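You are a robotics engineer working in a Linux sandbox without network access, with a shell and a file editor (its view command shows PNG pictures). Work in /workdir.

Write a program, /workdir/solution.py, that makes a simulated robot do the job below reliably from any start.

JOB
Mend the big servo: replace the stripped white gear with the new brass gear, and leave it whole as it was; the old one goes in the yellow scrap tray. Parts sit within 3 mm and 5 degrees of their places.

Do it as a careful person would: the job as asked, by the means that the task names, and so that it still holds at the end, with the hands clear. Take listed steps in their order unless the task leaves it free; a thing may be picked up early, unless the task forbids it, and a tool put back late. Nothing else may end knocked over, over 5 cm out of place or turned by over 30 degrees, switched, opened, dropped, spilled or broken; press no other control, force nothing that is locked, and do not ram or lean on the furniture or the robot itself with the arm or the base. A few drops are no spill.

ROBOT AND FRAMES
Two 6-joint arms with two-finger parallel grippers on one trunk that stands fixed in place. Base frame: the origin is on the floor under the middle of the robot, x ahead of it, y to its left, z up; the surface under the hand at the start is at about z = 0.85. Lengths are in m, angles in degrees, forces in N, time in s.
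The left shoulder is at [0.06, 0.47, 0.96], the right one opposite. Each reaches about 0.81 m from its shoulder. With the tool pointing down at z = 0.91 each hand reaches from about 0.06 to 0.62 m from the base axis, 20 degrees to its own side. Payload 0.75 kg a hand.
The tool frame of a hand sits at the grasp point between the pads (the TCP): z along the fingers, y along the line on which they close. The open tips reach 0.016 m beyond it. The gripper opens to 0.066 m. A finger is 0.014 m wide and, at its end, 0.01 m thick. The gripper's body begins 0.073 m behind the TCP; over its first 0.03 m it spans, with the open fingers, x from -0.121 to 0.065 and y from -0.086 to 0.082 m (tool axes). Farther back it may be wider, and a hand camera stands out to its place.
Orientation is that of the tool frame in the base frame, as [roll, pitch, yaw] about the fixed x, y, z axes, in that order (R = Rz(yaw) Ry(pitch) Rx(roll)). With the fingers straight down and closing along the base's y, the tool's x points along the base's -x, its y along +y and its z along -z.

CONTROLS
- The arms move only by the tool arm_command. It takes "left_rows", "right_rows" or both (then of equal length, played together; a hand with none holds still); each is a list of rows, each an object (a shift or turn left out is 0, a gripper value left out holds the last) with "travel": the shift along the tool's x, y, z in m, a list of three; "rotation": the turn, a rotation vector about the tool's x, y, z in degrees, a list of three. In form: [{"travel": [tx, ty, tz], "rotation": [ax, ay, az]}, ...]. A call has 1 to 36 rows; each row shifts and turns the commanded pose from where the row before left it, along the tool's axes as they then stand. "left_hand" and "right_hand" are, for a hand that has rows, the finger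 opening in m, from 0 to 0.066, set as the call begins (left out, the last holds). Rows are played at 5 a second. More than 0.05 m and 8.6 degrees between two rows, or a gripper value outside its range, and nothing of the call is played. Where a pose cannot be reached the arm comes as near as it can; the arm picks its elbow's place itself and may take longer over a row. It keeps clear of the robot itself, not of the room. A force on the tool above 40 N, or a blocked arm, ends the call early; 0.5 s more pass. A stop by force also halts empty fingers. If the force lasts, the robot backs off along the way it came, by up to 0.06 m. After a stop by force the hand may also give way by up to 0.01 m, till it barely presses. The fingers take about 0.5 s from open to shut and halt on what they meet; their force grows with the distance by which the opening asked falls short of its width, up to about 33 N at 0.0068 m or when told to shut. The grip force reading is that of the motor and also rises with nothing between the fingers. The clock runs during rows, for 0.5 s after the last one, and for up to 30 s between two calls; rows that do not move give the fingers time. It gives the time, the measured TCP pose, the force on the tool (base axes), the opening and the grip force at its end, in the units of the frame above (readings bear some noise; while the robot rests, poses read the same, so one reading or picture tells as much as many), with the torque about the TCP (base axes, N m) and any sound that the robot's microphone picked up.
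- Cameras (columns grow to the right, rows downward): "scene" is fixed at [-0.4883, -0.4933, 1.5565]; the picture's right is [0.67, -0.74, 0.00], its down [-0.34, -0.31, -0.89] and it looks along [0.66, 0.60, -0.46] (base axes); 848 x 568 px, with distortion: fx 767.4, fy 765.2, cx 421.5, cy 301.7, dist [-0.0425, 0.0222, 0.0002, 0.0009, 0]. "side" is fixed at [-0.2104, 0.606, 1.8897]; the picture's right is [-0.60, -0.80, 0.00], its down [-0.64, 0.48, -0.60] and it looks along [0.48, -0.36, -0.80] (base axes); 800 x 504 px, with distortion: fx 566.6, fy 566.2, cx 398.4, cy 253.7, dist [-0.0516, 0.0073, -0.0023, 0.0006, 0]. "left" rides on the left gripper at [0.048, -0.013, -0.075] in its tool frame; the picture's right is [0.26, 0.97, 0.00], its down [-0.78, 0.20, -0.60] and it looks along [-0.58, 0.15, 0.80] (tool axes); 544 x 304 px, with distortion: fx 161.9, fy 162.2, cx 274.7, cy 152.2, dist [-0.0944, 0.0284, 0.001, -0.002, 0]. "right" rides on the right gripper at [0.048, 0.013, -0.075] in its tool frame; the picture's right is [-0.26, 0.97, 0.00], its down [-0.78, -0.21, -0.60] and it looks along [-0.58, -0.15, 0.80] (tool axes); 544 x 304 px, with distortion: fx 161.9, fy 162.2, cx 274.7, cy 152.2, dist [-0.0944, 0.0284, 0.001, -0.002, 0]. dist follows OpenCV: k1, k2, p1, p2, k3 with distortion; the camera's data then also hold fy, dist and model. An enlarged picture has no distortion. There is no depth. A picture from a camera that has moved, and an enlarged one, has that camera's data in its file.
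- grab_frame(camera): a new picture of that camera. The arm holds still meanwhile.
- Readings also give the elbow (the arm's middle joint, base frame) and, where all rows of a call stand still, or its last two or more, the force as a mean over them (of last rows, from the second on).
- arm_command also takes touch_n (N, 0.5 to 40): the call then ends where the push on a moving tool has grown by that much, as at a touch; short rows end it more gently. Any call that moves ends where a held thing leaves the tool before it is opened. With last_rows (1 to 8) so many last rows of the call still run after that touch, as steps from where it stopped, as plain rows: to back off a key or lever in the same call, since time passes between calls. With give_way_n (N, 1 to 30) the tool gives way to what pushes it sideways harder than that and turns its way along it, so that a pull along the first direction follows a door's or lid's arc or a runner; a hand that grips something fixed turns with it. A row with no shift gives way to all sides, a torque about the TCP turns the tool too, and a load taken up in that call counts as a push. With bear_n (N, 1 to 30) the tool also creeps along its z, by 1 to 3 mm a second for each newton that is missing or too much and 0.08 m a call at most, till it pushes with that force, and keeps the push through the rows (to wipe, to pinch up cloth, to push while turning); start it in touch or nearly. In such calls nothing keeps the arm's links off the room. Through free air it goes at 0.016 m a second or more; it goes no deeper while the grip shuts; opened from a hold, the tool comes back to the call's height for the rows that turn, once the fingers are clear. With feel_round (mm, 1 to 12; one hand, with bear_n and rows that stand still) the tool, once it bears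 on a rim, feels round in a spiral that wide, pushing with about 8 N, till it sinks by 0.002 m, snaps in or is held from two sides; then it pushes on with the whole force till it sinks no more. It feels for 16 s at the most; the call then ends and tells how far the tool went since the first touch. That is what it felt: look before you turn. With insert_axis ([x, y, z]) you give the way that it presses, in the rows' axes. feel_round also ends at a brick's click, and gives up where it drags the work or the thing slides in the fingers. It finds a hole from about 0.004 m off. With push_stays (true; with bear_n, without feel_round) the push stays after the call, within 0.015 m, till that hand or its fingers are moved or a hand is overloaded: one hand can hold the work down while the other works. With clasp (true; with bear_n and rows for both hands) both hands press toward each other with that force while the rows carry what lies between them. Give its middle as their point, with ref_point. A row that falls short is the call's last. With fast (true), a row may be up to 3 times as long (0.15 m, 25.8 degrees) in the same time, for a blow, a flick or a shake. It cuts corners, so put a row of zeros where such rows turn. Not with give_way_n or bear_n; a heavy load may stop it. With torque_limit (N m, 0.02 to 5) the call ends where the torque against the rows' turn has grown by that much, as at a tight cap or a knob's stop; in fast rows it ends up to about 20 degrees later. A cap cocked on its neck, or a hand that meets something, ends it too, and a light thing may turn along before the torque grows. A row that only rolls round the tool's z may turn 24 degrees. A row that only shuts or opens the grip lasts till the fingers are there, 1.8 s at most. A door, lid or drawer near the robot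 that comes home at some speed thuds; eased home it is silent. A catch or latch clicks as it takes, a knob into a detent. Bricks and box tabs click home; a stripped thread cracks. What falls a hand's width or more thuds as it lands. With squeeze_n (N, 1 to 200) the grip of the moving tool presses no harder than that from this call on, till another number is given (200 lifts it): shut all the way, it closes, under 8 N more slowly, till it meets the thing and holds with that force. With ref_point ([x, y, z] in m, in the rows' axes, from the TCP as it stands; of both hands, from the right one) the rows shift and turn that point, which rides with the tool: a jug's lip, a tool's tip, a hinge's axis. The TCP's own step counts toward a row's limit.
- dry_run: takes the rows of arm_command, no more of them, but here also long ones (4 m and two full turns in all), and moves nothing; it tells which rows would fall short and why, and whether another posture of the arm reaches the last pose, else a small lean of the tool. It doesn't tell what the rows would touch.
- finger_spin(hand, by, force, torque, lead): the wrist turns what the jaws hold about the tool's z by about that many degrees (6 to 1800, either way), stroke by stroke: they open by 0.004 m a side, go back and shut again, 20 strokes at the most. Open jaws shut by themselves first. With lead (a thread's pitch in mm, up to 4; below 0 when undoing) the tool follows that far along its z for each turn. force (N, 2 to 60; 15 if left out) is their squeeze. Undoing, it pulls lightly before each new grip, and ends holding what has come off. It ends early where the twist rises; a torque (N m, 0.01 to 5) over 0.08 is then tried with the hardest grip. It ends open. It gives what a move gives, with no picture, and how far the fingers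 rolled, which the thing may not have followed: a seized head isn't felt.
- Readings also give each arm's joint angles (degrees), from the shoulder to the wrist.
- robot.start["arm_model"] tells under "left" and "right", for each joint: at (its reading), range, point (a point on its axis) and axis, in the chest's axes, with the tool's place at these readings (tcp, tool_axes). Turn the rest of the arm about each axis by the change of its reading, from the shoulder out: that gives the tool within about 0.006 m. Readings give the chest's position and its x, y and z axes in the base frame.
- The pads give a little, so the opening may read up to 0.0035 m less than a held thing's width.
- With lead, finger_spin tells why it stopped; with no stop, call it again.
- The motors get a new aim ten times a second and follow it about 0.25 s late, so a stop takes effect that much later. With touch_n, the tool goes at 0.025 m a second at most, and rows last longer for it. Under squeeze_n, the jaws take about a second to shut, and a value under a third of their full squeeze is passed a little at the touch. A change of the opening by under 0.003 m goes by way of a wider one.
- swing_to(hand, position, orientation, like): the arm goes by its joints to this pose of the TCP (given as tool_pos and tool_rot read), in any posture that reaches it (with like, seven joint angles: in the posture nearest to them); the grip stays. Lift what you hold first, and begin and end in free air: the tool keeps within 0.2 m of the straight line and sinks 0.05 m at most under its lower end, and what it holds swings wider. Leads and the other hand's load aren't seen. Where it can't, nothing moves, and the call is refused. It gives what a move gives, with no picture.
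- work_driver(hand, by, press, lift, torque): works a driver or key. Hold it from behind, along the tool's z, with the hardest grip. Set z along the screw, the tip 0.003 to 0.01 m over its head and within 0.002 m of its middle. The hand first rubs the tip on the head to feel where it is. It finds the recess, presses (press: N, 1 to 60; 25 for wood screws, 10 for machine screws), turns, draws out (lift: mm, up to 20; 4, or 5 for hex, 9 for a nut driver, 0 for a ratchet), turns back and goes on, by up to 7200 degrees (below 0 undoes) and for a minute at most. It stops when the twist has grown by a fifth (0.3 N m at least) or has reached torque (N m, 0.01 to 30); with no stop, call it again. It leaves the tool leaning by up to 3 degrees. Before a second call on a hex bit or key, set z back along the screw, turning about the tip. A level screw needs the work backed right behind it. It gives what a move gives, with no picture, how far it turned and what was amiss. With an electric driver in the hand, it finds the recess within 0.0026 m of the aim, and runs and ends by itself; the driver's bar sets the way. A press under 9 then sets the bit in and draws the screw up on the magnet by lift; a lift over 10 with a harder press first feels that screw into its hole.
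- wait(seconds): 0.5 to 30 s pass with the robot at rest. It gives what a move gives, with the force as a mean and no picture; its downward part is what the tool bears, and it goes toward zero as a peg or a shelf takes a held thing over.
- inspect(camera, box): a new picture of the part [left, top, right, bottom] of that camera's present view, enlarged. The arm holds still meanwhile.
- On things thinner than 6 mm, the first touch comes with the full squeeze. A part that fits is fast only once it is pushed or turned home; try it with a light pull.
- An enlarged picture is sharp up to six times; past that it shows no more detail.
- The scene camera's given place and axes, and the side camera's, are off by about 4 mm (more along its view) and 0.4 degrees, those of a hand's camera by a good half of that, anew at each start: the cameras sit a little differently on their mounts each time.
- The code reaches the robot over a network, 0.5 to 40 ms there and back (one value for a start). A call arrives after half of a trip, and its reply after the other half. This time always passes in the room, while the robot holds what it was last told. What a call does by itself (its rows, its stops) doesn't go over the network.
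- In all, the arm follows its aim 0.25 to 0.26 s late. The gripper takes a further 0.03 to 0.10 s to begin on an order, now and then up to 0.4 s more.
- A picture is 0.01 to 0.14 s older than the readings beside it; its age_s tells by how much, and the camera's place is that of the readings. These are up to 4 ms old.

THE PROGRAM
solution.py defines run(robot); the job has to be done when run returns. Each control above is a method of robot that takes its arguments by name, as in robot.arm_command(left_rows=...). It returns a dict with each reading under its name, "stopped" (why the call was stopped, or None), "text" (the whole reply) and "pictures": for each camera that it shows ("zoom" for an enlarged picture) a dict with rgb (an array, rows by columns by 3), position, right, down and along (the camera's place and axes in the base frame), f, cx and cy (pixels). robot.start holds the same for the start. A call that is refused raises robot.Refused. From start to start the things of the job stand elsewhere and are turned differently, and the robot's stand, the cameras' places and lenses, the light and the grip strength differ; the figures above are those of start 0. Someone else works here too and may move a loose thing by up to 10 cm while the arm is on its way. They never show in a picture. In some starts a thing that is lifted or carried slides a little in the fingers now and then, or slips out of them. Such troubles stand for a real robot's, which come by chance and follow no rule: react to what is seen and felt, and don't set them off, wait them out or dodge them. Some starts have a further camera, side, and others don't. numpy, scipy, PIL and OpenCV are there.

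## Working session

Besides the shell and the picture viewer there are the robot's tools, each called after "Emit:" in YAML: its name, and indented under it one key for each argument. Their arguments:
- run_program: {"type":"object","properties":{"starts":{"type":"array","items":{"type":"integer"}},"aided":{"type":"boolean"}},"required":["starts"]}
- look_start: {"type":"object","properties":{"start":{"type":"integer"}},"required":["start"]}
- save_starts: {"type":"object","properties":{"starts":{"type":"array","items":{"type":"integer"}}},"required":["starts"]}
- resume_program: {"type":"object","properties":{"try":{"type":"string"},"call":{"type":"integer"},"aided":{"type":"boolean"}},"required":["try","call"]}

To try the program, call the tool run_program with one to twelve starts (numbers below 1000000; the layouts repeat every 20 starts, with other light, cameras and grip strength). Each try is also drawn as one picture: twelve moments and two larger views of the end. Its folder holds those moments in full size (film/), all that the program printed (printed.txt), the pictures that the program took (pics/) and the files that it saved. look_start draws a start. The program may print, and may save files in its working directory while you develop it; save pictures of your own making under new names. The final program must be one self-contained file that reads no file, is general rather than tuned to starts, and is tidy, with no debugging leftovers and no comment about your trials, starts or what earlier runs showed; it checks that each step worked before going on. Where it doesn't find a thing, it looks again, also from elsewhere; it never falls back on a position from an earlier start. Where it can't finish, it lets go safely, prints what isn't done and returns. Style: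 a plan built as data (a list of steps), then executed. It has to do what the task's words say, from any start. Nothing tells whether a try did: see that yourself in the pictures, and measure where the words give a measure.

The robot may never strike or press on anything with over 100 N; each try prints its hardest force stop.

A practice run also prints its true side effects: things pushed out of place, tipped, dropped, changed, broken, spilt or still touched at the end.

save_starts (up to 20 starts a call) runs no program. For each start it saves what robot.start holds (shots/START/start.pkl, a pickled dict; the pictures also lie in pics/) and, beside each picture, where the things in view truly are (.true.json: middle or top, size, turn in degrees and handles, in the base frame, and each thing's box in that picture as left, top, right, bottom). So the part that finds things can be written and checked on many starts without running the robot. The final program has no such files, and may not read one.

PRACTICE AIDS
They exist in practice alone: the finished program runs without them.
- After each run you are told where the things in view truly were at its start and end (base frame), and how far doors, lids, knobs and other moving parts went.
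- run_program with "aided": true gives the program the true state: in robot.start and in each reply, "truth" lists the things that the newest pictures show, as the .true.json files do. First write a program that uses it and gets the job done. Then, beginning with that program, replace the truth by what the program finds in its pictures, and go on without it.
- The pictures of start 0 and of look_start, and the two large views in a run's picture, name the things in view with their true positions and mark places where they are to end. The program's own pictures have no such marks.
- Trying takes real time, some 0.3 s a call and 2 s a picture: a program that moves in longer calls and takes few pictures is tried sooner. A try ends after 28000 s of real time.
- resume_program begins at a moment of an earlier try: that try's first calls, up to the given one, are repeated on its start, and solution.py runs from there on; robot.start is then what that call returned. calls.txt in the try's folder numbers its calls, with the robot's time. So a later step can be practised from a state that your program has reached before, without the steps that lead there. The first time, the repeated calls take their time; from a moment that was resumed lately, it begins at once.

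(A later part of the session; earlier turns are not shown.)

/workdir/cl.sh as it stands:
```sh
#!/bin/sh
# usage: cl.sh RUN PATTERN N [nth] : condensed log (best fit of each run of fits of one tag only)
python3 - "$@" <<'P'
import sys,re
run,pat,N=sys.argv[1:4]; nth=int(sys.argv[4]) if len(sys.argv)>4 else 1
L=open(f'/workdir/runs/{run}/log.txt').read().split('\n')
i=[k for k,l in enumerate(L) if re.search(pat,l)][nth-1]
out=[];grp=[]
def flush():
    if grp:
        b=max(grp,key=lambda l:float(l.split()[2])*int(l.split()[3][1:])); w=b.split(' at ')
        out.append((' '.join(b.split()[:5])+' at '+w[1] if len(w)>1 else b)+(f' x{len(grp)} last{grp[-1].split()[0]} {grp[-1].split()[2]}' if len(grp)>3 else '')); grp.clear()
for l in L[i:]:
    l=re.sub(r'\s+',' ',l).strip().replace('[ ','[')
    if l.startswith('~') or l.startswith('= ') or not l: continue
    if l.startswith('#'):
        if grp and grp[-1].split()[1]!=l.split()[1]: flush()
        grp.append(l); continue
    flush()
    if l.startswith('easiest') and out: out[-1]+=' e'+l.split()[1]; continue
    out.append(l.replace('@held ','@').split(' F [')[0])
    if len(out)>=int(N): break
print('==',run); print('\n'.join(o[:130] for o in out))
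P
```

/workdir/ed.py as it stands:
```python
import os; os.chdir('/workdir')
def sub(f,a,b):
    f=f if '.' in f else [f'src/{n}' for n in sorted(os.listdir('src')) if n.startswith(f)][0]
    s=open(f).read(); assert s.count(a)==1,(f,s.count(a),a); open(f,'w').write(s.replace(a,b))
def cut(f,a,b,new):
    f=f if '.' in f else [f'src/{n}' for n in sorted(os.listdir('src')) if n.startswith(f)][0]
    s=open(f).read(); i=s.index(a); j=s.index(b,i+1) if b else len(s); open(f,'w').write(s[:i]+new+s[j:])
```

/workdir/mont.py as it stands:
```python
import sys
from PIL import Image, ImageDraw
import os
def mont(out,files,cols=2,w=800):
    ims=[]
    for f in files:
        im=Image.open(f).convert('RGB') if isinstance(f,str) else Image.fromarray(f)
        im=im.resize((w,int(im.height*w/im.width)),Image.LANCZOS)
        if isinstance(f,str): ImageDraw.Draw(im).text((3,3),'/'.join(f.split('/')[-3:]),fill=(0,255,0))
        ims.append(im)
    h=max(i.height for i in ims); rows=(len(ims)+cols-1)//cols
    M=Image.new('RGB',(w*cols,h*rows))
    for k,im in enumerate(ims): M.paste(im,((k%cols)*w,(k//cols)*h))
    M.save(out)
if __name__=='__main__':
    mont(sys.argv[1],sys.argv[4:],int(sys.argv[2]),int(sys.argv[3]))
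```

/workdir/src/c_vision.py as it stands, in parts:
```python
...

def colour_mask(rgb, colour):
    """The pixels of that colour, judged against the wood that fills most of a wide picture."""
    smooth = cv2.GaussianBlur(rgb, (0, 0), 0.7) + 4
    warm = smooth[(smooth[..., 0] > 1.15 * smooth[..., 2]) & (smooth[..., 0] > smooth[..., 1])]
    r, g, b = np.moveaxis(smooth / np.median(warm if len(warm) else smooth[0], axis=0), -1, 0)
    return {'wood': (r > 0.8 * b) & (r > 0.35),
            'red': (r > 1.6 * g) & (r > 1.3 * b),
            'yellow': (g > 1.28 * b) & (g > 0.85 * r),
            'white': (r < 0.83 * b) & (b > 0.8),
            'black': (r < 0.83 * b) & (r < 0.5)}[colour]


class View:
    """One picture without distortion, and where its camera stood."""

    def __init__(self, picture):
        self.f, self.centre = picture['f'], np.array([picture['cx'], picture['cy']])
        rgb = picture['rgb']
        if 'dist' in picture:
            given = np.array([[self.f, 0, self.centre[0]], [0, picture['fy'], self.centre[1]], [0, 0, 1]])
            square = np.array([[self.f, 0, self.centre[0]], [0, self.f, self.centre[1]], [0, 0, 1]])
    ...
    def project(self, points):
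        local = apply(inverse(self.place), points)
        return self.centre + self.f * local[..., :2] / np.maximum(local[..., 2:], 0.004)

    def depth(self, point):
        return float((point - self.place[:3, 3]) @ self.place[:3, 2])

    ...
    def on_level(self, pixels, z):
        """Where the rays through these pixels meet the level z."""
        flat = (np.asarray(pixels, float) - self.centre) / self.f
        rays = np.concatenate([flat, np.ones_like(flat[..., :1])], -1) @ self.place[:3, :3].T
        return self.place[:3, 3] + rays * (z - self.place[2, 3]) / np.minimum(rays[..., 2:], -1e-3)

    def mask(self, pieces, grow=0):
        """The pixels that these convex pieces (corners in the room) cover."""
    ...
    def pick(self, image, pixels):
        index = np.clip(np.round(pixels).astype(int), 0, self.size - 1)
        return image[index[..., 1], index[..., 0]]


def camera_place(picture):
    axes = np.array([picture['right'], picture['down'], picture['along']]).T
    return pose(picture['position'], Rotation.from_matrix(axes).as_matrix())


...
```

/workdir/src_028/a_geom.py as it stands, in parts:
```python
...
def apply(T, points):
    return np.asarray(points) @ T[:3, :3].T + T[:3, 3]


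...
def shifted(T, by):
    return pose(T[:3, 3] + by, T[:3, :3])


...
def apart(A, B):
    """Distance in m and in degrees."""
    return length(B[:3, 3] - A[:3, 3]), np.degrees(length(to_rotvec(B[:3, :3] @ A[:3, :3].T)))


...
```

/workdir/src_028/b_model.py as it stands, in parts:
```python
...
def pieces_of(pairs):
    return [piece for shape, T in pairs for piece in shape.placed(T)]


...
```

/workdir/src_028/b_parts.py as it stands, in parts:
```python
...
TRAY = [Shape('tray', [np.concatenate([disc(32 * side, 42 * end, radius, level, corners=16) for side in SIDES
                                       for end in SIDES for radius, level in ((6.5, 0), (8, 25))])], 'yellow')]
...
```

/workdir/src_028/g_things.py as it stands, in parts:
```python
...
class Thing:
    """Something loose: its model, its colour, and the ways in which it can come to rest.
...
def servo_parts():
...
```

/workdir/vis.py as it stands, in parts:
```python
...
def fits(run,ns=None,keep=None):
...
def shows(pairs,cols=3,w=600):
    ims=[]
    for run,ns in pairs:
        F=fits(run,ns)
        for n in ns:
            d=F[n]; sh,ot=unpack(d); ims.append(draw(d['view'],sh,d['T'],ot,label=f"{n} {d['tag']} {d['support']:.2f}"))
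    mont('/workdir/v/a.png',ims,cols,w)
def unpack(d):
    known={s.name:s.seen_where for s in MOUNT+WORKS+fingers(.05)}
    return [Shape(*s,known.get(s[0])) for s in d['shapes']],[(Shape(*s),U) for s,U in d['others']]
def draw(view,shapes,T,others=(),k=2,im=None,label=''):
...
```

View /workdir/v/a.png

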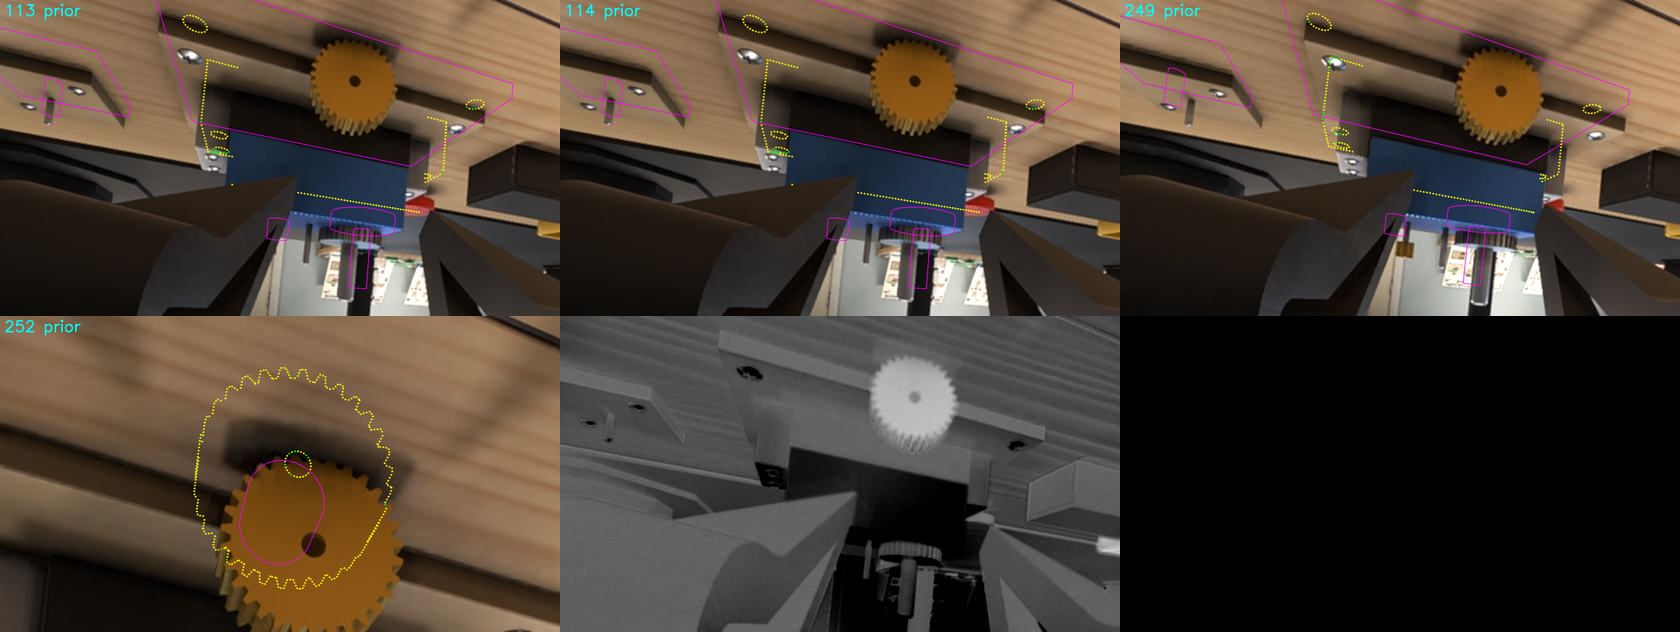

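```bash
cd /workdir && ./cl.sh 029_start141 'DROP cover' 150 | cut -c1-120
```

```text
== 029_start141
DROP cover 0 13 [1.7 12.4 61.3] h-90 l11
TROUBLE dev drop
> find cover t=78
> recognise cover t=78
TRUE black gear cover [26.0 155.0 -36.0] yaw 79.0 tilt 177
#146 cover 0.85 n151 h0 at [39.6 -7.7 44.3] [70.7 -71.7 -68.0] x112 last#146 0.85
> take cover t=78
> choose_grip cover t=78 e183
> travel [27.1 -7.7 74.5] h180 l-53 0.0534 t=78 e323
#147 servo 0.94 n84 h0 d [-0.2 4.9 -8.6] [0.1 -0.8 1.1]
#148 cover 0.15 n67 h-23 at [32.6 -8.7 53.8] [69.4 -77.7 -73.6]
TROUBLE the cover is not where it was last seen
> find cover t=133
> recognise cover t=133
> look_over [0.3 0.1 0.9] t=133 e2
> travel [-48.6 2.2 143.0] h180 l-10 0.066 t=133 e12
#149 servo 0.96 n302 h0 d [-6.4 -6.3 4.5] [0.1 -0.1 -1.5]
> recognise cover t=140
#168 cover 0.67 n166 h-15 at [-14.2 -3.3 -2.3] [3.2 11.3 1.7] x56 last#205 0.61
> look_over [0.4 0.1 0.9] t=140 e3
> travel [51.4 1.9 143.0] h180 l-10 0.066 t=140 e6
#206 servo 0.98 n260 h0 d [-0.4 -1.6 0.8] [-0.3 0.6 -0.4]
> recognise cover t=159
#217 cover 0.80 n150 h-4 at [5.8 4.0 -21.4] [-23.3 -20.9 177.0] x56 last#262 0.76
> take cover t=159
> choose_grip cover t=159 e422
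> travel [24.6 7.3 53.1] h90 l26 0.0534 t=159 e27
#263 servo 0.98 n247 h0 d [-0.2 4.6 1.6] [0.3 0.3 0.5]
#264 cover 0.69 n149 h0 at [40.8 -8.8 16.6] [124.9 -14.7 -116.1]
> choose_grip cover t=188 e452
#265 cover 0.72 n149 h0 at [39.8 -5.8 6.3] [120.7 -13.7 -122.3]
push 14.2
STOPPED stopped in row 3 (left hand): the force on the tool passed its limit at 40 N (the readings are from after the st
TROUBLE the left arm stopped: stopped in row 3 (left hand): the force on the tool passed its limit at 40 N (the readings
> take cover t=199
> choose_grip cover t=199 e444
> travel [23.0 7.6 44.9] h89 l28 0.0534 t=199 e3
#266 servo 0.97 n236 h0 d [0.6 -0.4 1.7] [-0.0 0.1 -0.1]
#267 cover 0.71 n149 h0 at [41.1 -7.5 7.7] [119.8 -11.7 -124.4]
> choose_grip cover t=201 e374
#268 cover 0.73 n159 h0 at [40.8 -6.9 2.8] [117.8 -9.2 -128.2]
push 11.4
STOPPED stopped in row 3 (left hand): the force on the tool passed its limit at 40 N (the readings are from after the st
TROUBLE the left arm stopped: stopped in row 3 (left hand): the force on the tool passed its limit at 40 N (the readings
> take cover t=212
> choose_grip cover t=212 e585
> travel [23.6 6.8 43.4] h89 l32 0.0534 t=212 e127
#269 servo 0.96 n240 h0 d [0.6 0.0 0.3] [-0.1 0.1 -0.2]
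#270 cover 0.70 n164 h0 at [42.5 -9.6 12.8] [120.6 -7.8 -126.1]
> choose_grip cover t=213 e533
#271 cover 0.65 n181 h0 at [41.7 -10.1 15.3] [120.5 -8.7 -124.6]
TROUBLE the cover is not where it was last seen
> find cover t=223
> recognise cover t=223
TRUE servo connector [436.0 31.0 -48.0] yaw 9.0 tilt 0
#290 cover 0.89 n262 h0 at [26.0 155.6 -45.3] [1.6 -6.2 169.4] x19 last#290 0.89
> shift white gear tray t=223
> take white gear t=223
> travel [0.0 -0.6 52.6] h90 l-20 0.0408 t=223 e10
#291 servo 0.96 n298 h0 d [-0.7 -1.2 -0.7] [-0.0 -0.3 0.3]
#295 white 0.71 n181 h6 at [-0.3 1.1 0.5] [-0.2 0.3 3.8]
@white gear w25.5 grip [2.3 -0.2 -0.2] [1.1 0.3 3.4] off [-0.3 0.0 0.2] [-0.2 0.3 3.8]
> lift white gear t=241
#297 white 0.58 n176 h30 at [-1.5 6.9 47.9] [-0.2 0.3 3.9]
@white gear w25.5 grip [2.4 -0.2 -0.3] [1.2 0.3 3.5] off [-1.5 5.8 47.6] [-0.2 0.3 3.9]
> scrap white gear t=252
> choose_drop white gear t=252 e21
> travel [-8.3 -234.7 33.8] h111 l-30 None t=252 e29
TRUE plywood sheet [358.0 -374.0 -49.0] yaw -74.0 tilt 0
#300 white 0.71 n196 h27 at [-7.0 -236.1 30.5] [-10.5 -1.9 24.5]
@white gear w25.5 grip [2.4 -0.2 -0.4] [1.2 0.4 3.5] off [-7.0 -237.2 30.2] [-10.5 -1.9 24.5]
#303 tray 0.96 n246 h0 at [-8.9 -227.5 -53.5] [0.2 0.1 -0.8]
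> choose_drop white gear t=260 e20
> let_go white gear lost 0.01 t=267
TRUE stripped white gear [-13.0 -249.0 -33.0] yaw 12.0 tilt 90
> shift brass gear servo t=272
> take brass gear t=272
> choose_grip brass gear t=272 e1
> travel [38.2 -103.7 2.4] h134 l-20 0.0415 t=272 e7
#304 servo 0.88 n277 h0 d [0.4 0.7 0.6] [0.2 0.3 0.2]
#305 brass 0.97 n253 h20 at [36.2 -102.8 -49.3] [-0.6 -0.2 43.9]
> choose_grip brass gear t=277 e0
#313 brass 0.94 n361 h24 at [36.3 -101.8 -49.7] [-0.4 -0.4 44.1] x9 last#316 0.36
@brass gear w25.5 grip [-0.2 -0.3 -0.0] [-0.7 -0.1 0.1] off [36.4 -103.7 -49.7] [-0.8 0.1 43.9]
> lift brass gear t=296
#318 brass 0.94 n282 h25 at [34.9 -100.3 -20.6] [0.2 0.4 44.0]
@brass gear w25.5 grip [-0.4 -0.2 0.2] [-0.7 -0.4 0.0] off [34.9 -101.4 -20.9] [0.2 0.4 44.0]
> put_on brass gear t=299 e15
DROP brass gear 3 15 [36.0 -100.2 36.6] h134 l-20
TROUBLE dev drop
> find brass gear t=305
> recognise brass gear t=305
TRUE new brass gear [35.0 -98.0 -42.0] yaw -106.0 tilt 0
#322 brass 0.92 n171 h14 at [34.8 -99.2 -51.7] [-0.5 -0.2 44.0] x4 last#323 0.92
> take brass gear t=305
> choose_grip brass gear t=305 e0
> travel [35.9 -100.4 2.4] h134 l-21 0.0415 t=305 e2
#324 servo 0.91 n233 h0 d [-0.0 -0.3 -0.8] [0.1 -0.4 -0.2]
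#327 brass 0.96 n255 h20 at [35.1 -98.0 -49.9] [-0.4 0.4 44.5]
> choose_grip brass gear t=308 e0
#333 brass 0.92 n351 h24 at [35.8 -97.3 -49.7] [-0.3 -0.1 44.9] x9 last#336 0.92
@brass gear w25.9 grip [0.0 -0.3 0.1] [-0.2 0.1 0.0] off [35.8 -99.0 -50.0] [-0.5 0.0 44.5]
> lift brass gear t=328
#337 brass 0.94 n280 h26 at [34.4 -96.4 -24.5] [0.7 0.2 44.2]
@brass gear w25.9 grip [-0.0 -0.3 0.1] [-0.2 0.1 -0.0] off [34.4 -97.5 -24.8] [0.7 0.2 44.2]
> put_on brass gear t=331
> travel [-0.3 4.4 55.5] h90 l-20 None t=331 e15
#340 servo 0.97 n294 h0 d [-1.0 -1.0 1.6] [-0.5 0.1 -0.2]
#341 brass 0.95 n322 h30 at [-1.1 6.6 48.7] [0.3 -0.1 0.1]
@brass gear w25.9 grip [-0.0 -0.3 0.1] [-0.2 0.1 -0.1] off [-1.1 5.5 48.4] [0.3 -0.1 0.1]
#344 servo 0.97 n280 h0 d [0.4 0.1 0.7] [0.0 0.0 0.0]
#345 brass 0.91 n309 h30 at [-0.4 6.8 29.0] [-0.3 -0.3 -0.2]
@brass gear w25.9 grip [-0.0 -0.3 0.1] [-0.3 0.1 -0.1] off [-0.4 5.7 28.7] [-0.3 -0.3 -0.2]
#348 servo 0.98 n273 h0 d [-0.0 -0.0 -0.2] [0.0 0.0 0.0]
#350 brass 0.91 n306 h30 at [-0.7 7.1 22.8] [0.1 -0.2 0.1]
@brass gear w25.9 grip [-0.1 -0.3 0.2] [-0.2 0.1 -0.1] off [-0.7 6.0 22.5] [0.1 -0.2 0.1]
> engage brass gear [0.0 0.0 0.0] t=345
#352 servo 0.96 n265 h0 d [0.4 -0.1 0.2] [-0.0 -0.0 0.0]
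#353 brass 0.93 n315 h30 at [0.0 0.8 22.8] [-0.2 -0.3 -0.1]
@brass gear w25.9 grip [-0.0 -0.3 0.1] [-0.2 0.1 -0.2] off [0.0 -0.2 22.5] [-0.2 -0.3 -0.1]
#356 servo 0.97 n258 h0 d [-0.3 0.2 -0.1] [0.0 0.0 0.0]
#357 brass 0.94 n318 h30 at [1.8 -0.8 23.5] [-0.5 -0.6 0.1]
@brass gear w25.9 grip [-0.0 -0.2 0.1] [-0.3 0.1 -0.2] off [1.8 -1.9 23.2] [-0.5 -0.6 0.1]
#360 servo 0.96 n268 h0 d [0.2 0.1 0.1] [0.0 -0.0 0.0]
#361 brass 0.90 n309 h30 at [0.3 1.5 22.3] [0.1 -0.2 0.0]
@brass gear w25.9 grip [-0.1 -0.3 0.1] [-0.2 0.1 -0.2] off [0.3 0.4 22.0] [0.2 -0.2 0.0]
#364 servo 0.97 n276 h0 d [-0.1 -0.1 -0.0] [0.0 0.0 0.0]
#367 brass 0.88 n296 h30 at [-0.3 2.7 18.9] [0.1 -0.3 0.2]
@brass gear w25.9 grip [-0.0 -0.3 0.1] [-0.2 0.1 -0.2] off [-0.3 1.6 18.6] [0.1 -0.3 0.2]
#368 servo 0.96 n269 h0 d [-0.1 -0.2 0.1] [0.0 -0.0 -0.0]
#369 brass 0.85 n292 h30 at [-0.5 2.1 19.0] [-0.2 -0.0 0.1]
@brass gear w25.9 grip [-0.0 -0.3 0.1] [-0.2 0.1 -0.2] off [-0.5 1.0 18.7] [-0.2 -0.0 0.1]
#372 servo 0.97 n269 h0 d [0.3 0.3 -0.0] [0.0 -0.0 0.0]
#375 brass 0.85 n292 h30 at [-0.3 1.9 18.8] [-0.2 -0.2 -0.2]
@brass gear w25.9 grip [-0.0 -0.3 0.1] [-0.3 0.2 -0.2] off [-0.3 0.8 18.5] [-0.2 -0.2 -0.2]
#376 servo 0.97 n269 h0 d [0.1 -0.3 -0.0] [-0.0 -0.0 0.0]
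#377 brass 0.86 n295 h30 at [-0.3 1.8 18.1] [-0.0 -0.1 0.2]
@brass gear w25.9 grip [-0.0 -0.3 0.1] [-0.2 0.1 -0.2] off [-0.3 0.7 17.8] [-0.0 -0.1 0.2]
#380 servo 0.97 n268 h0 d [-0.0 0.1 -0.1] [0.0 -0.0 0.0]
#383 brass 0.86 n297 h30 at [-0.2 1.5 17.8] [-0.0 -0.1 0.2]
@brass gear w25.9 grip [-0.1 -0.2 0.2] [-0.2 0.1 -0.3] off [-0.2 0.4 17.5] [-0.0 -0.1 0.2]
#384 servo 0.97 n266 h0 d [0.1 0.1 0.2] [0.0 -0.0 0.0]
#386 brass 0.86 n298 h30 at [-0.1 1.2 17.3] [-0.1 -0.1 0.2]
@brass gear w25.9 grip [-0.0 -0.3 0.1] [-0.2 0.2 -0.3] off [-0.1 0.1 17.0] [-0.1 -0.1 0.2]
#388 servo 0.96 n265 h0 d [-0.3 -0.1 -0.1] [0.0 0.0 0.0]
#389 brass 0.88 n302 h30 at [-0.1 1.3 15.5] [0.1 -0.1 -0.3]
@brass gear w25.9 grip [-0.1 -0.2 0.2] [-0.3 0.2 -0.3] off [-0.1 0.2 15.2] [0.1 -0.1 -0.3]
#392 servo 0.95 n257 h0 d [0.2 0.1 -0.2] [0.0 -0.0 0.0]
#395 brass 0.89 n306 h30 at [-0.1 1.4 12.8] [-0.1 -0.2 -0.2]
@brass gear w25.9 grip [-0.0 -0.3 0.2] [-0.3 0.2 -0.3] off [-0.1 0.3 12.5] [-0.1 -0.2 -0.2]
```

```bash
cd /workdir && python3 -c "
from vis import *
shows([('029_start141',[146,168,217,264,290])],3,560)"; ./cl.sh 029_start141 'shift cover servo' 400 | grep -v "^#.* servo\|^@" | grep -n "" | sed -n '1,110p' | cut -d: -f2- | cut -c1-110
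```

```text
== 029_start141
> shift cover servo t=402
> take cover t=406
> choose_grip cover t=406 e244
> travel [21.4 129.0 8.3] h80 l14 0.0534 t=406 e74
TRUE circuit board [255.0 450.0 -44.0] yaw -103.0 tilt 0
#405 cover 0.73 n379 h-30 at [27.3 157.4 -45.1] [-1.4 -5.0 169.2]
> choose_grip cover t=410 e770
TRUE black gear cover [24.0 161.0 -36.0] yaw 79.0 tilt 177
TRUE big servo leaflet [29.0 391.0 83.0] yaw -90.0 tilt 0
#406 cover 0.77 n182 h0 at [23.6 161.2 -27.5] [-16.1 -178.9 -4.0]
push 13.0
push 16.3
push 19.5
push 22.7
TROUBLE something is in the way of the hand
> take cover t=427
> choose_grip cover t=427 e607
> travel [29.1 192.4 2.0] h-100 l-53 0.0534 t=427 e1173
TRUE black gear cover [-88.0 127.0 -29.0] yaw 150.0 tilt 87
TRUE big servo leaflet [4.0 407.0 83.0] yaw -115.0 tilt 0
#409 cover 0.37 n77 h0 at [34.5 169.1 -35.7] [-38.0 -175.1 -1.2]
TROUBLE the cover is not where it was last seen
> find cover t=441
> recognise cover t=441
#465 cover 0.47 n259 h0 at [-146.6 181.9 -46.2] [11.4 90.1 -1.6] x168 last#577 0.52
> look_over [0.3 0.2 0.9] t=441 e2
> travel [-64.6 171.1 143.0] h180 l-10 0.066 t=441 e875
TRUE big servo leaflet [11.0 405.0 83.0] yaw -113.0 tilt 0
> recognise cover t=531
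#634 cover 0.90 n186 h0 at [-81.1 139.8 -24.4] [100.5 50.6 -78.1] x56 last#634 0.90
> take cover t=531
> choose_grip cover t=531 e226
> travel [-101.2 132.7 14.7] h-29 l-42 0.0534 t=531 e129
#637 cover 0.50 n168 h0 at [-71.7 141.1 -23.1] [96.4 47.4 -79.4]
TROUBLE the cover is not where it was last seen
> find cover t=563
> recognise cover t=563
#693 cover 0.74 n538 h0 at [-51.9 99.2 -19.1] [-52.5 90.2 46.2] x56 last#693 0.74
> take cover t=563
> choose_grip cover t=563 e365
> travel [-37.6 109.8 18.1] h152 l42 0.0534 t=563 e518
#696 cover 0.43 n118 h0 at [-59.0 94.3 -15.7] [-50.9 90.5 44.0]
TROUBLE the cover is not where it was last seen
> find cover t=611
> recognise cover t=611
#752 cover 0.60 n163 h0 at [-77.5 136.8 -18.7] [93.8 50.0 -86.6] x168 last#864 0.55
> look_over [0.3 0.2 0.9] t=611 e2
> travel [-140.1 109.1 143.0] h180 l-10 0.066 t=611 e314
> recognise cover t=721
#906 cover 0.97 n164 h0 at [-95.6 116.9 -24.9] [-47.1 76.8 45.6] x56 last#921 0.97
> take cover t=721
> choose_grip cover t=721 e288
> travel [-80.3 127.8 13.5] h150 l37 0.0534 t=721 e80
#924 cover 0.89 n289 h0 at [-91.1 110.8 -16.1] [-48.2 76.6 45.0]
> choose_grip cover t=742 e256
#925 cover 0.87 n268 h0 at [-90.9 110.7 -28.4] [-48.5 77.1 44.8]
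> lift cover t=763
#928 cover 0.78 n189 h0 at [-90.3 114.9 6.2] [-51.0 81.9 43.7]
> put_on cover t=766
#929 cover 0.78 n187 h0 at [-90.1 114.6 6.8] [-51.1 81.9 43.6]
> set_down cover t=766
> choose_spot cover t=766 e25
> travel [-8.1 -112.0 31.5] h150 l-48 None t=766 e105
#931 cover 0.99 n214 h0 at [-34.9 -123.8 37.1] [-87.2 30.5 -27.1]
> let_go cover bench t=786
TRUE black gear cover [-15.0 -111.0 -12.0] yaw -127.0 tilt 90
#932 cover 0.99 n300 h0 at [-23.2 -121.3 -9.8] [-87.3 29.2 -28.3]
> take cover t=791
> choose_grip cover t=791 e154
> travel [-14.9 -110.2 40.4] h-127 l41 0.0534 t=791 e37
#934 cover 0.47 n184 h0 at [-21.1 -121.3 -10.9] [-86.5 26.3 -30.0]
TROUBLE the cover is not where it was last seen
> find cover t=798
> recognise cover t=798
#963 cover 0.79 n137 h0 at [129.2 -53.9 55.7] [-10.8 138.6 109.8] x112 last#1046 0.73
> take cover t=798
> choose_grip cover t=798 e170
> travel [5.1 -26.8 69.0] h92 l-39 0.0534 t=798 e68
#1048 cover 0.48 n138 h0 at [-20.8 -27.9 31.0] [5.7 97.5 8.0]
TROUBLE the cover is not where it was last seen
> find cover t=865
> recognise cover t=865
> look_over [0.3 0.1 0.9] t=865 e2
> travel [-100.0 -3.6 143.0] h180 l-10 0.066 t=865 e22
> recognise cover t=877
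#1085 cover 0.99 n128 h0 at [-7.2 -102.9 -14.1] [86.2 -27.8 -29.2] x56 last#1105 0.99
> take cover t=877
> choose_grip cover t=877 e553
> travel [-15.0 -118.5 18.6] h144 l-39 0.0534 t=877 e10
#1107 cover 0.67 n217 h0 at [-10.1 -102.6 -9.9] [86.4 -28.3 -28.4]
> choose_grip cover t=900 e559
#1108 cover 0.76 n223 h0 at [-13.1 -101.9 -10.9] [86.7 -27.7 -25.3]
TROUBLE the cover is not where it was last seen
> find cover t=916
> recognise cover t=916
#1165 cover 0.65 n200 h-21 at [13.8 -126.2 -16.7] [49.6 -91.4 -92.3] x56 last#1165 0.65
> take cover t=916
> choose_grip cover t=916 e553
> travel [10.1 -123.8 40.0] h148 l-29 0.0534 t=916 e22
TRUE black gear cover [-27.0 -112.0 -12.0] yaw -119.0 tilt 90
#1167 cover 0.26 n83 h0 at [-7.5 -122.0 -3.7] [-51.2 95.0 -93.4]
TROUBLE the cover is not where it was last seen
> find cover t=941
> recognise cover t=941
#1169 cover 0.83 n313 h-16 at [-13.9 -130.1 -41.8] [-6.3 -5.3 -96.4] x19 last#1186 0.83
> take cover t=941
> choose_grip cover t=941 e346
> travel [0.4 -131.4 0.6] h-7 l40 0.0534 t=941 e66
TRUE black gear cover [-68.0 -132.0 -38.0] yaw 68.0 tilt 0
```

View /workdir/v/a.png

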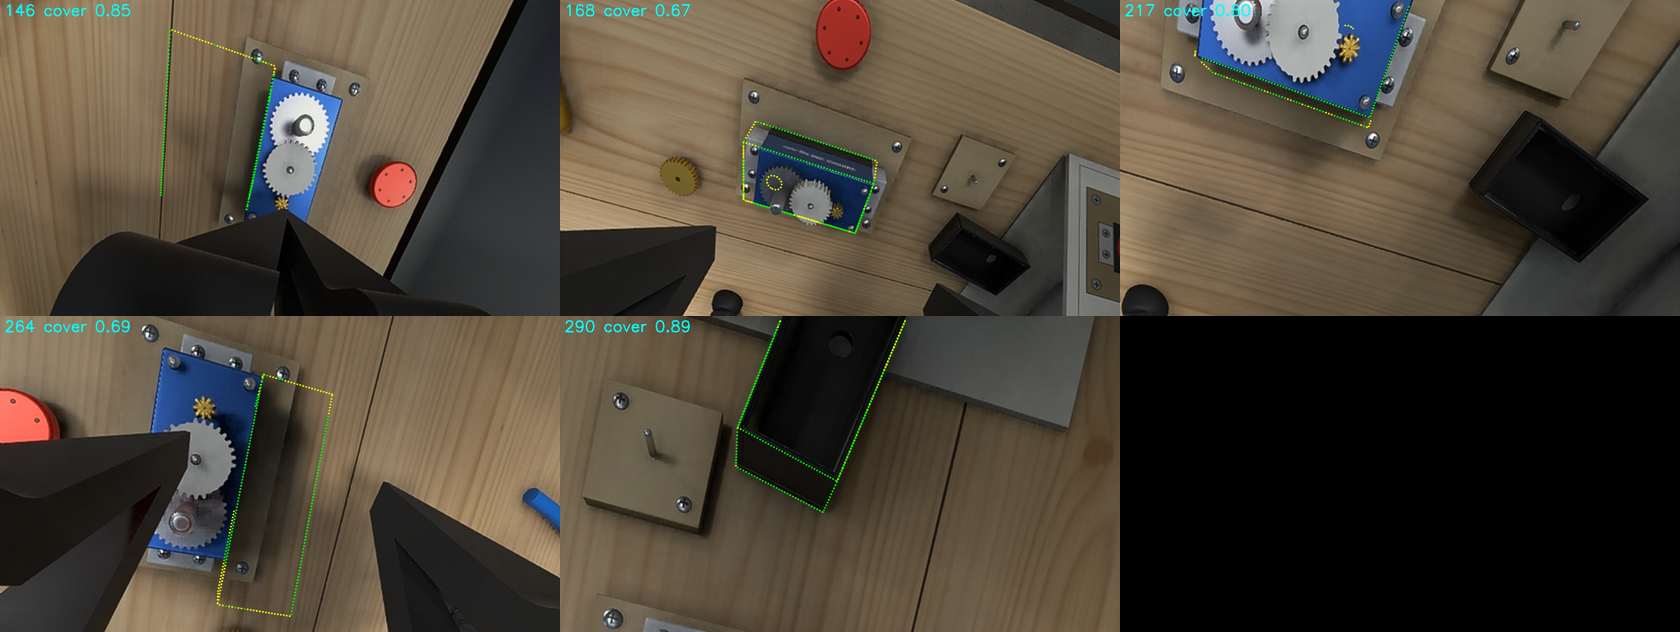

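```bash
cd /workdir && cat > /tmp/expo.py <<'E'
import sys; sys.path.insert(0,'/workdir')
from vis import *
for run in ('029_start141','029_start144','028_start109','028_start102'):
    fs=sorted(glob.glob(f'/workdir/runs/{run}/pics/*_zoom.json')); out=[]; pair=[]
    last=None
    for f in fs:
        j=json.load(open(f)); rgb=cv2.imread(f[:-4]+'png')[...,::-1].astype(np.float32)
        v=View(dict(j,rgb=rgb))
        if j['f']<170:
            s=rgb+4; warm=s[(s[...,0]>1.15*s[...,2])&(s[...,0]>s[...,1])]; out.append(np.median(warm,0)); last=v
        elif last is not None and apart(last.place,v.place)[0]<.001:
            px=np.stack(np.meshgrid(np.arange(20,v.size[0]-20,8),np.arange(20,v.size[1]-20,8)),-1).reshape(-1,2)
            q=(px-v.centre)/v.f*last.f+last.centre; ok=last.shows(q)
            pair.append(v.pick(v.rgb,px[ok]).mean()/last.pick(last.rgb,q[ok]).mean())
    out=np.array(out); print(run,len(out),'wood',out.mean(0),out.std(0),out.min(0),out.max(0),'zoom/wide',np.round(pair,2)[:25])
E
python3 /tmp/expo.py
```

```text
029_start141 27 wood [ 120.15  102.80   78.69] [ 21.50  16.82  11.74] [ 61.00  59.00  52.00] [ 157.00  135.00  105.00] zoom/wide [ 0.88  0.99  1.01  1.10  1.06  1.04  1.87  0.94  1.01  1.02  1.13  1.01  0.99  0.78  0.84  0.94  1.21  1.06  0.92  0.95  1.19  0.91]
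029_start144 45 wood [ 111.09   92.22   68.13] [ 30.95  22.68  15.95] [ 69.00  60.00  45.00] [ 149.00  124.00   93.00] zoom/wide [ 1.02  1.07  1.12  0.97  1.05  0.90  0.95  1.01  1.01  0.96  1.03  0.93  1.03  1.00  0.97  0.98  1.01  1.02  1.02  1.02  1.06  1.07  0.96  1.22  0.96]
028_start109 6 wood [ 116.17  101.67   82.00] [ 3.29  2.62  1.41] [ 110.00   97.00   79.00] [ 121.00  106.00   83.00] zoom/wide [ 0.97  1.05  1.08  0.99  0.99]
028_start102 6 wood [ 116.50  100.00   77.17] [ 7.41  8.91  8.51] [ 104.00   83.00   61.00] [ 127.00  110.00   84.00] zoom/wide [ 0.94  1.03  0.89  0.94  0.95]
```

```bash
cd /workdir && python3 -c "
from vis import *
shows([('029_start141',[405,406,634,637,693,696,932,934,1107,1108,1167,1169])],4,450)"
```

```text
(no output)
```

View /workdir/v/a.png

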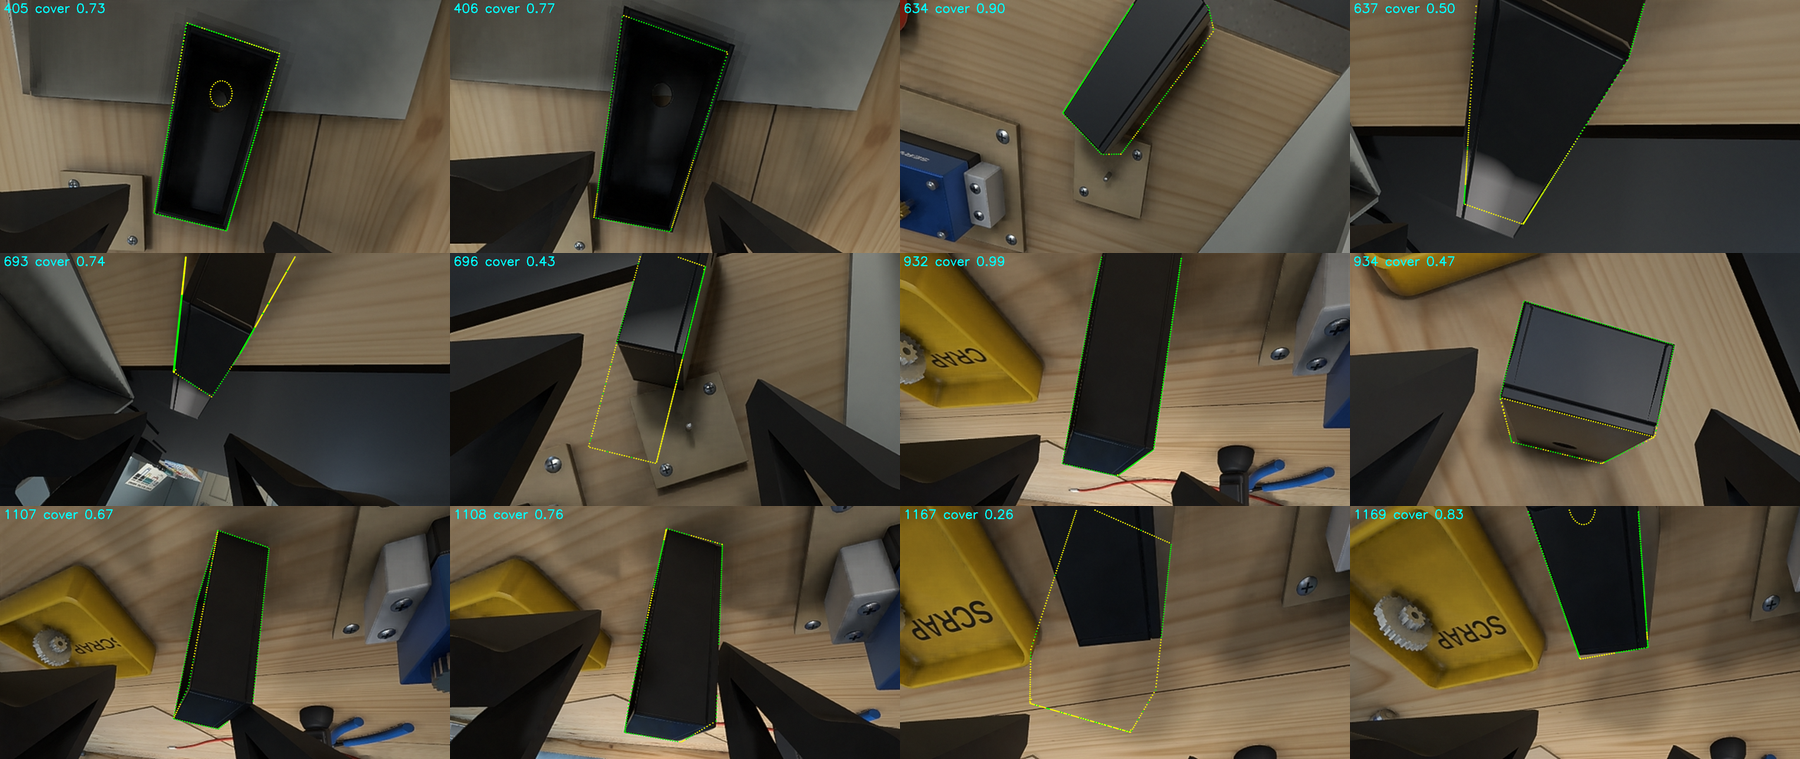

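```bash
cd /workdir
python3 - <<'E'
from ed import sub,cut
cut('c_','def colour_mask','class View','''def colour_mask(rgb, colour):
    """The pixels of that colour, judged against the well lit wood in the same picture."""
    smooth = cv2.GaussianBlur(rgb, (0, 0), 0.7) + 4
    r, g, b = np.moveaxis(smooth, -1, 0)
    warmth = (r - b) * ((r > g) & (r < 1.5 * g) & (r < 2.4 * b))
    wood = smooth[warmth >= np.percentile(warmth[warmth >= min(8, warmth.max())], 50)]
    r, g, b = np.moveaxis(smooth / np.median(wood, axis=0), -1, 0)
    return {'wood': (r > 0.78 * b) & (r > 0.31),
            'red': (r > 1.6 * g) & (r > 1.3 * b),
            'yellow': (g > 1.28 * b) & (g > 0.85 * r) | (g > 1.8 * b) & (g > 0.65 * r),
            'white': (r < 0.81 * b) & (r > 0.5 * b) & (b > 0.7),
            'black': (r < 0.83 * b) & (r > 0.35 * b) & (r < 0.45)}[colour]


''')
sub('c_','''def camera_place(picture):''','''class Patch:
    """The main patch of one colour near a point, as far as the given pieces leave it free."""

    def __init__(self, view, colour, point, pieces):
        self.view, self.free = view, ~view.mask(pieces, 2)
        coloured = binary_opening(colour_mask(view.rgb, colour) & self.free, iterations=2)
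        _, labels, stats, middles = cv2.connectedComponentsWithStats(coloured.astype(np.uint8))
        distances = np.linalg.norm(middles - view.project(point), axis=1) * view.depth(point) / view.f
        pixels = np.argwhere(coloured & (labels == np.argmax(stats[:, 4] * (stats[:, 4] != (~coloured).sum())
                                                             / (1 + (distances / 0.01) ** 2))))[:, ::-1]
        canvas = np.zeros(coloured.shape, np.uint8)
        if len(pixels):
            cv2.fillConvexPoly(canvas, cv2.convexHull(pixels.astype(np.int32)), 1)
        self.inside = canvas.astype(bool) & self.free

    def covered(self, corners):
        return self.view.mask([corners]) & self.free

    def centred(self, corners, T):
        """T, shifted on its level so that these corners, placed by it, come over the patch."""
        masks = self.inside, self.covered(apply(T, corners))
        if not all(mask.any() for mask in masks):
            return T
        here, there = self.view.on_level([np.argwhere(mask).mean(0)[::-1] for mask in masks], T[2, 3])
        return shifted(T, here - there)

    def match(self, corners):
        """How well the patch agrees with the outline of these corners, from 0 to 1; little of it may be unseen."""
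        covered = self.covered(corners)
        whole = cv2.contourArea(cv2.convexHull(self.view.project(corners).astype(np.float32)))
        return (covered & self.inside).sum() / max((covered | self.inside).sum(), 0.75 * whole, 1)


def camera_place(picture):''')
E
cat > pt.py <<'E'
from vis import *
import collections
parts={p.name.split()[0]:p for p in servo_parts()}; parts['tray']=Thing('tray', TRAY, 'yellow', 180, 10)
res=collections.defaultdict(list); low=[]
for d in sorted(sum([glob.glob(f'runs/{a}*') for a in sys.argv[1:]],[])):
    run=d.split('/')[1]
    if not os.path.exists(d+'/near.pkl'):
        best={}; png=None
        with open(d+'/fits.pkl','rb') as f:
            while True:
                try: e=pickle.load(f)
                except EOFError: break
                if e['png'] is not None: png=e['png']; key=e['n']
                if e['tag'] in parts and e['within']>=.008 and tuple(e['turn_sd'])!=(14,14,8) and (key not in best or e['support']*e['count']>best[key]['support']*best[key]['count']): e['png']=png; best[key]=e
        pickle.dump(list(best.values()),open(d+'/near.pkl','wb'))
    for e in pickle.load(open(d+'/near.pkl','rb')):
        th=parts[e['tag']]
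        if e['support']<th.support: continue
        P=e['place']; v=View(dict(rgb=cv2.imdecode(e['png'],1),f=e['f'],cx=e['centre'][0],cy=e['centre'][1],position=P[:3,3],right=P[:3,0],down=P[:3,1],along=P[:3,2]))
        sh,ot=unpack(e); p=Patch(v,th.colour,apply(e['T'],th.middle),pieces_of([(s,T) for s,T in ot if s.name!='plate']))
        m=p.match(apply(e['T'],th.corners)); res[e['tag']].append(m)
        if m<.7 and run[:3]!='029' or run[:3]=='029' and (m<.7)==(e['support']>.93):
            im=v.rgb.copy(); im[p.inside]=im[p.inside]*.6+[0,100,0]; im[~p.free]*=.5; v.rgb=im
            low.append((m,run,e['n'],draw(v,sh,e['T'],ot,k=1,label=f"{run[-3:]} {e['n']} {m:.2f} s{e['support']:.2f}")))
for k,m in res.items(): print(k,len(m),np.percentile(m,[0,5,10,25,50,90]))
low.sort(key=lambda x:x[0]); print(len(low)); step=max(len(low)//20,1); mont('v/a.png',[l[3] for l in low[::step][:20]],5,360)
E
python3 pt.py 026 027 028
```

```text
tray 60 [ 0.39  0.45  0.54  0.70  0.95  0.98]
brass 76 [ 0.00  0.00  0.82  0.94  0.96  0.98]
cover 29 [ 0.46  0.53  0.57  0.75  0.81  0.91]
horn 30 [ 0.98  0.98  0.98  0.98  0.99  0.99]
27
```

View /workdir/v/a.png

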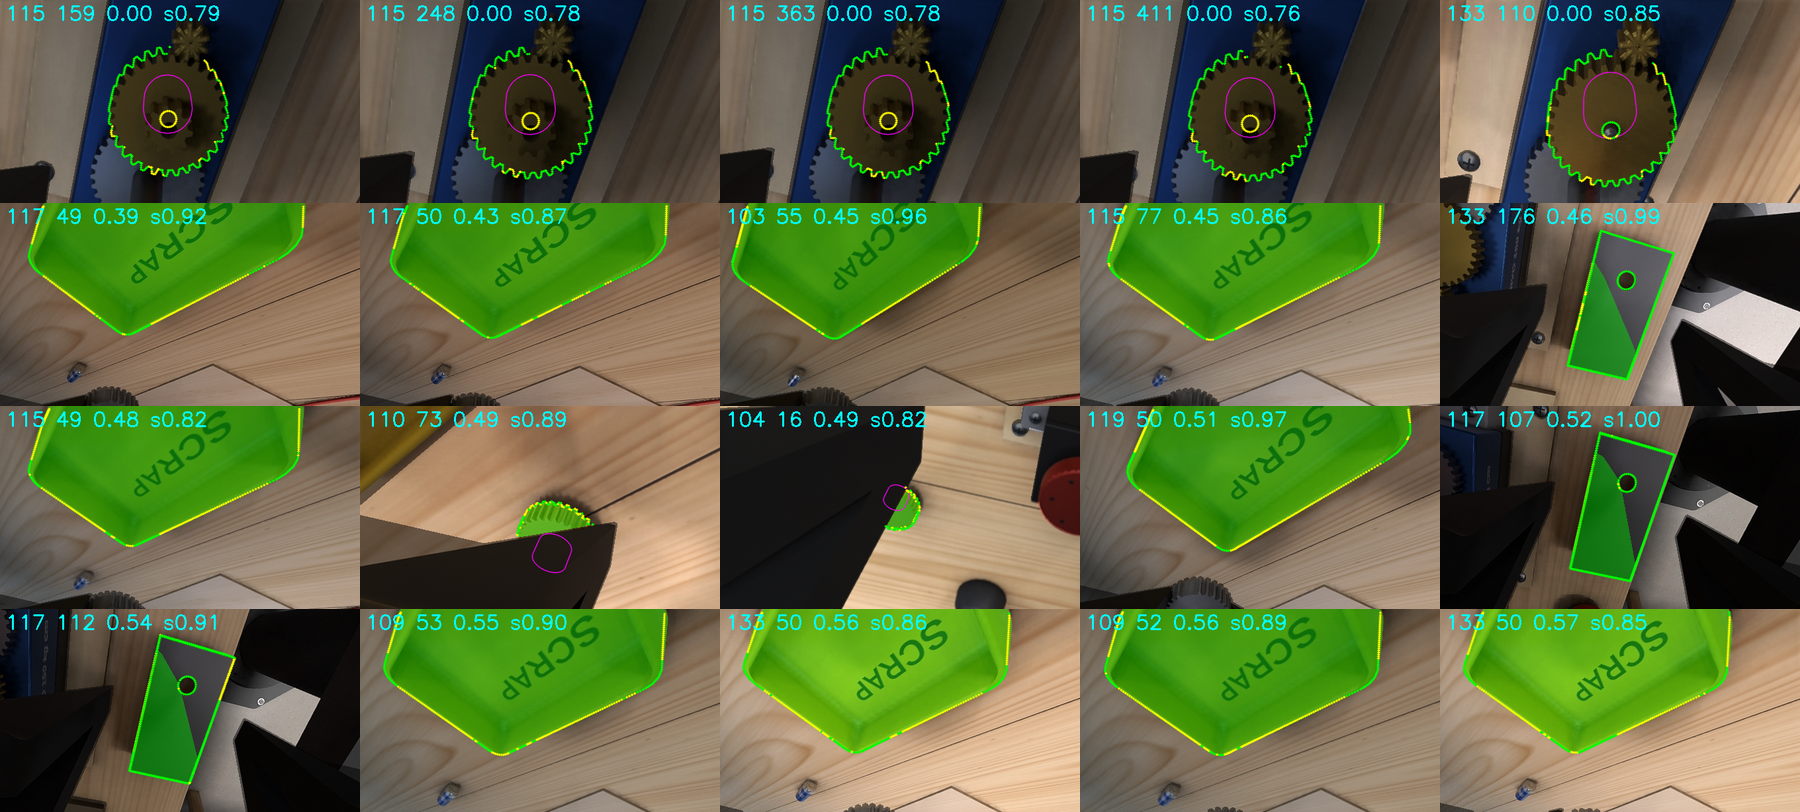

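```bash
cd /workdir && sed -i "s/(r > 0.35 \* b) & (r < 0.45)/(r > 0.35 * b) \& (r < 0.62)/" src/c_vision.py && python3 pt.py 026 027 028 && sed -i "s/if m<.7 and run\[:3\]!='029' or run\[:3\]=='029' and (m<.7)==(e\['support'\]>.93):/if m<.7 and run[:3]!='029' or run[:3]=='029' and (e['tag'] in 'cover' and run[-3:]=='141' or .2<m<.8):/" pt.py && python3 pt.py 029
```

```text
tray 60 [ 0.39  0.45  0.54  0.70  0.95  0.98]
brass 76 [ 0.00  0.00  0.82  0.94  0.96  0.98]
cover 29 [ 0.30  0.80  0.81  0.92  0.94  0.98]
horn 30 [ 0.98  0.98  0.98  0.98  0.99  0.99]
23
tray 7 [ 0.82  0.86  0.90  0.96  0.96  0.99]
brass 47 [ 0.03  0.15  0.16  0.35  0.95  0.96]
horn 5 [ 0.98  0.98  0.98  0.98  0.99  0.99]
cover 19 [ 0.00  0.00  0.00  0.02  0.48  0.94]
30
```

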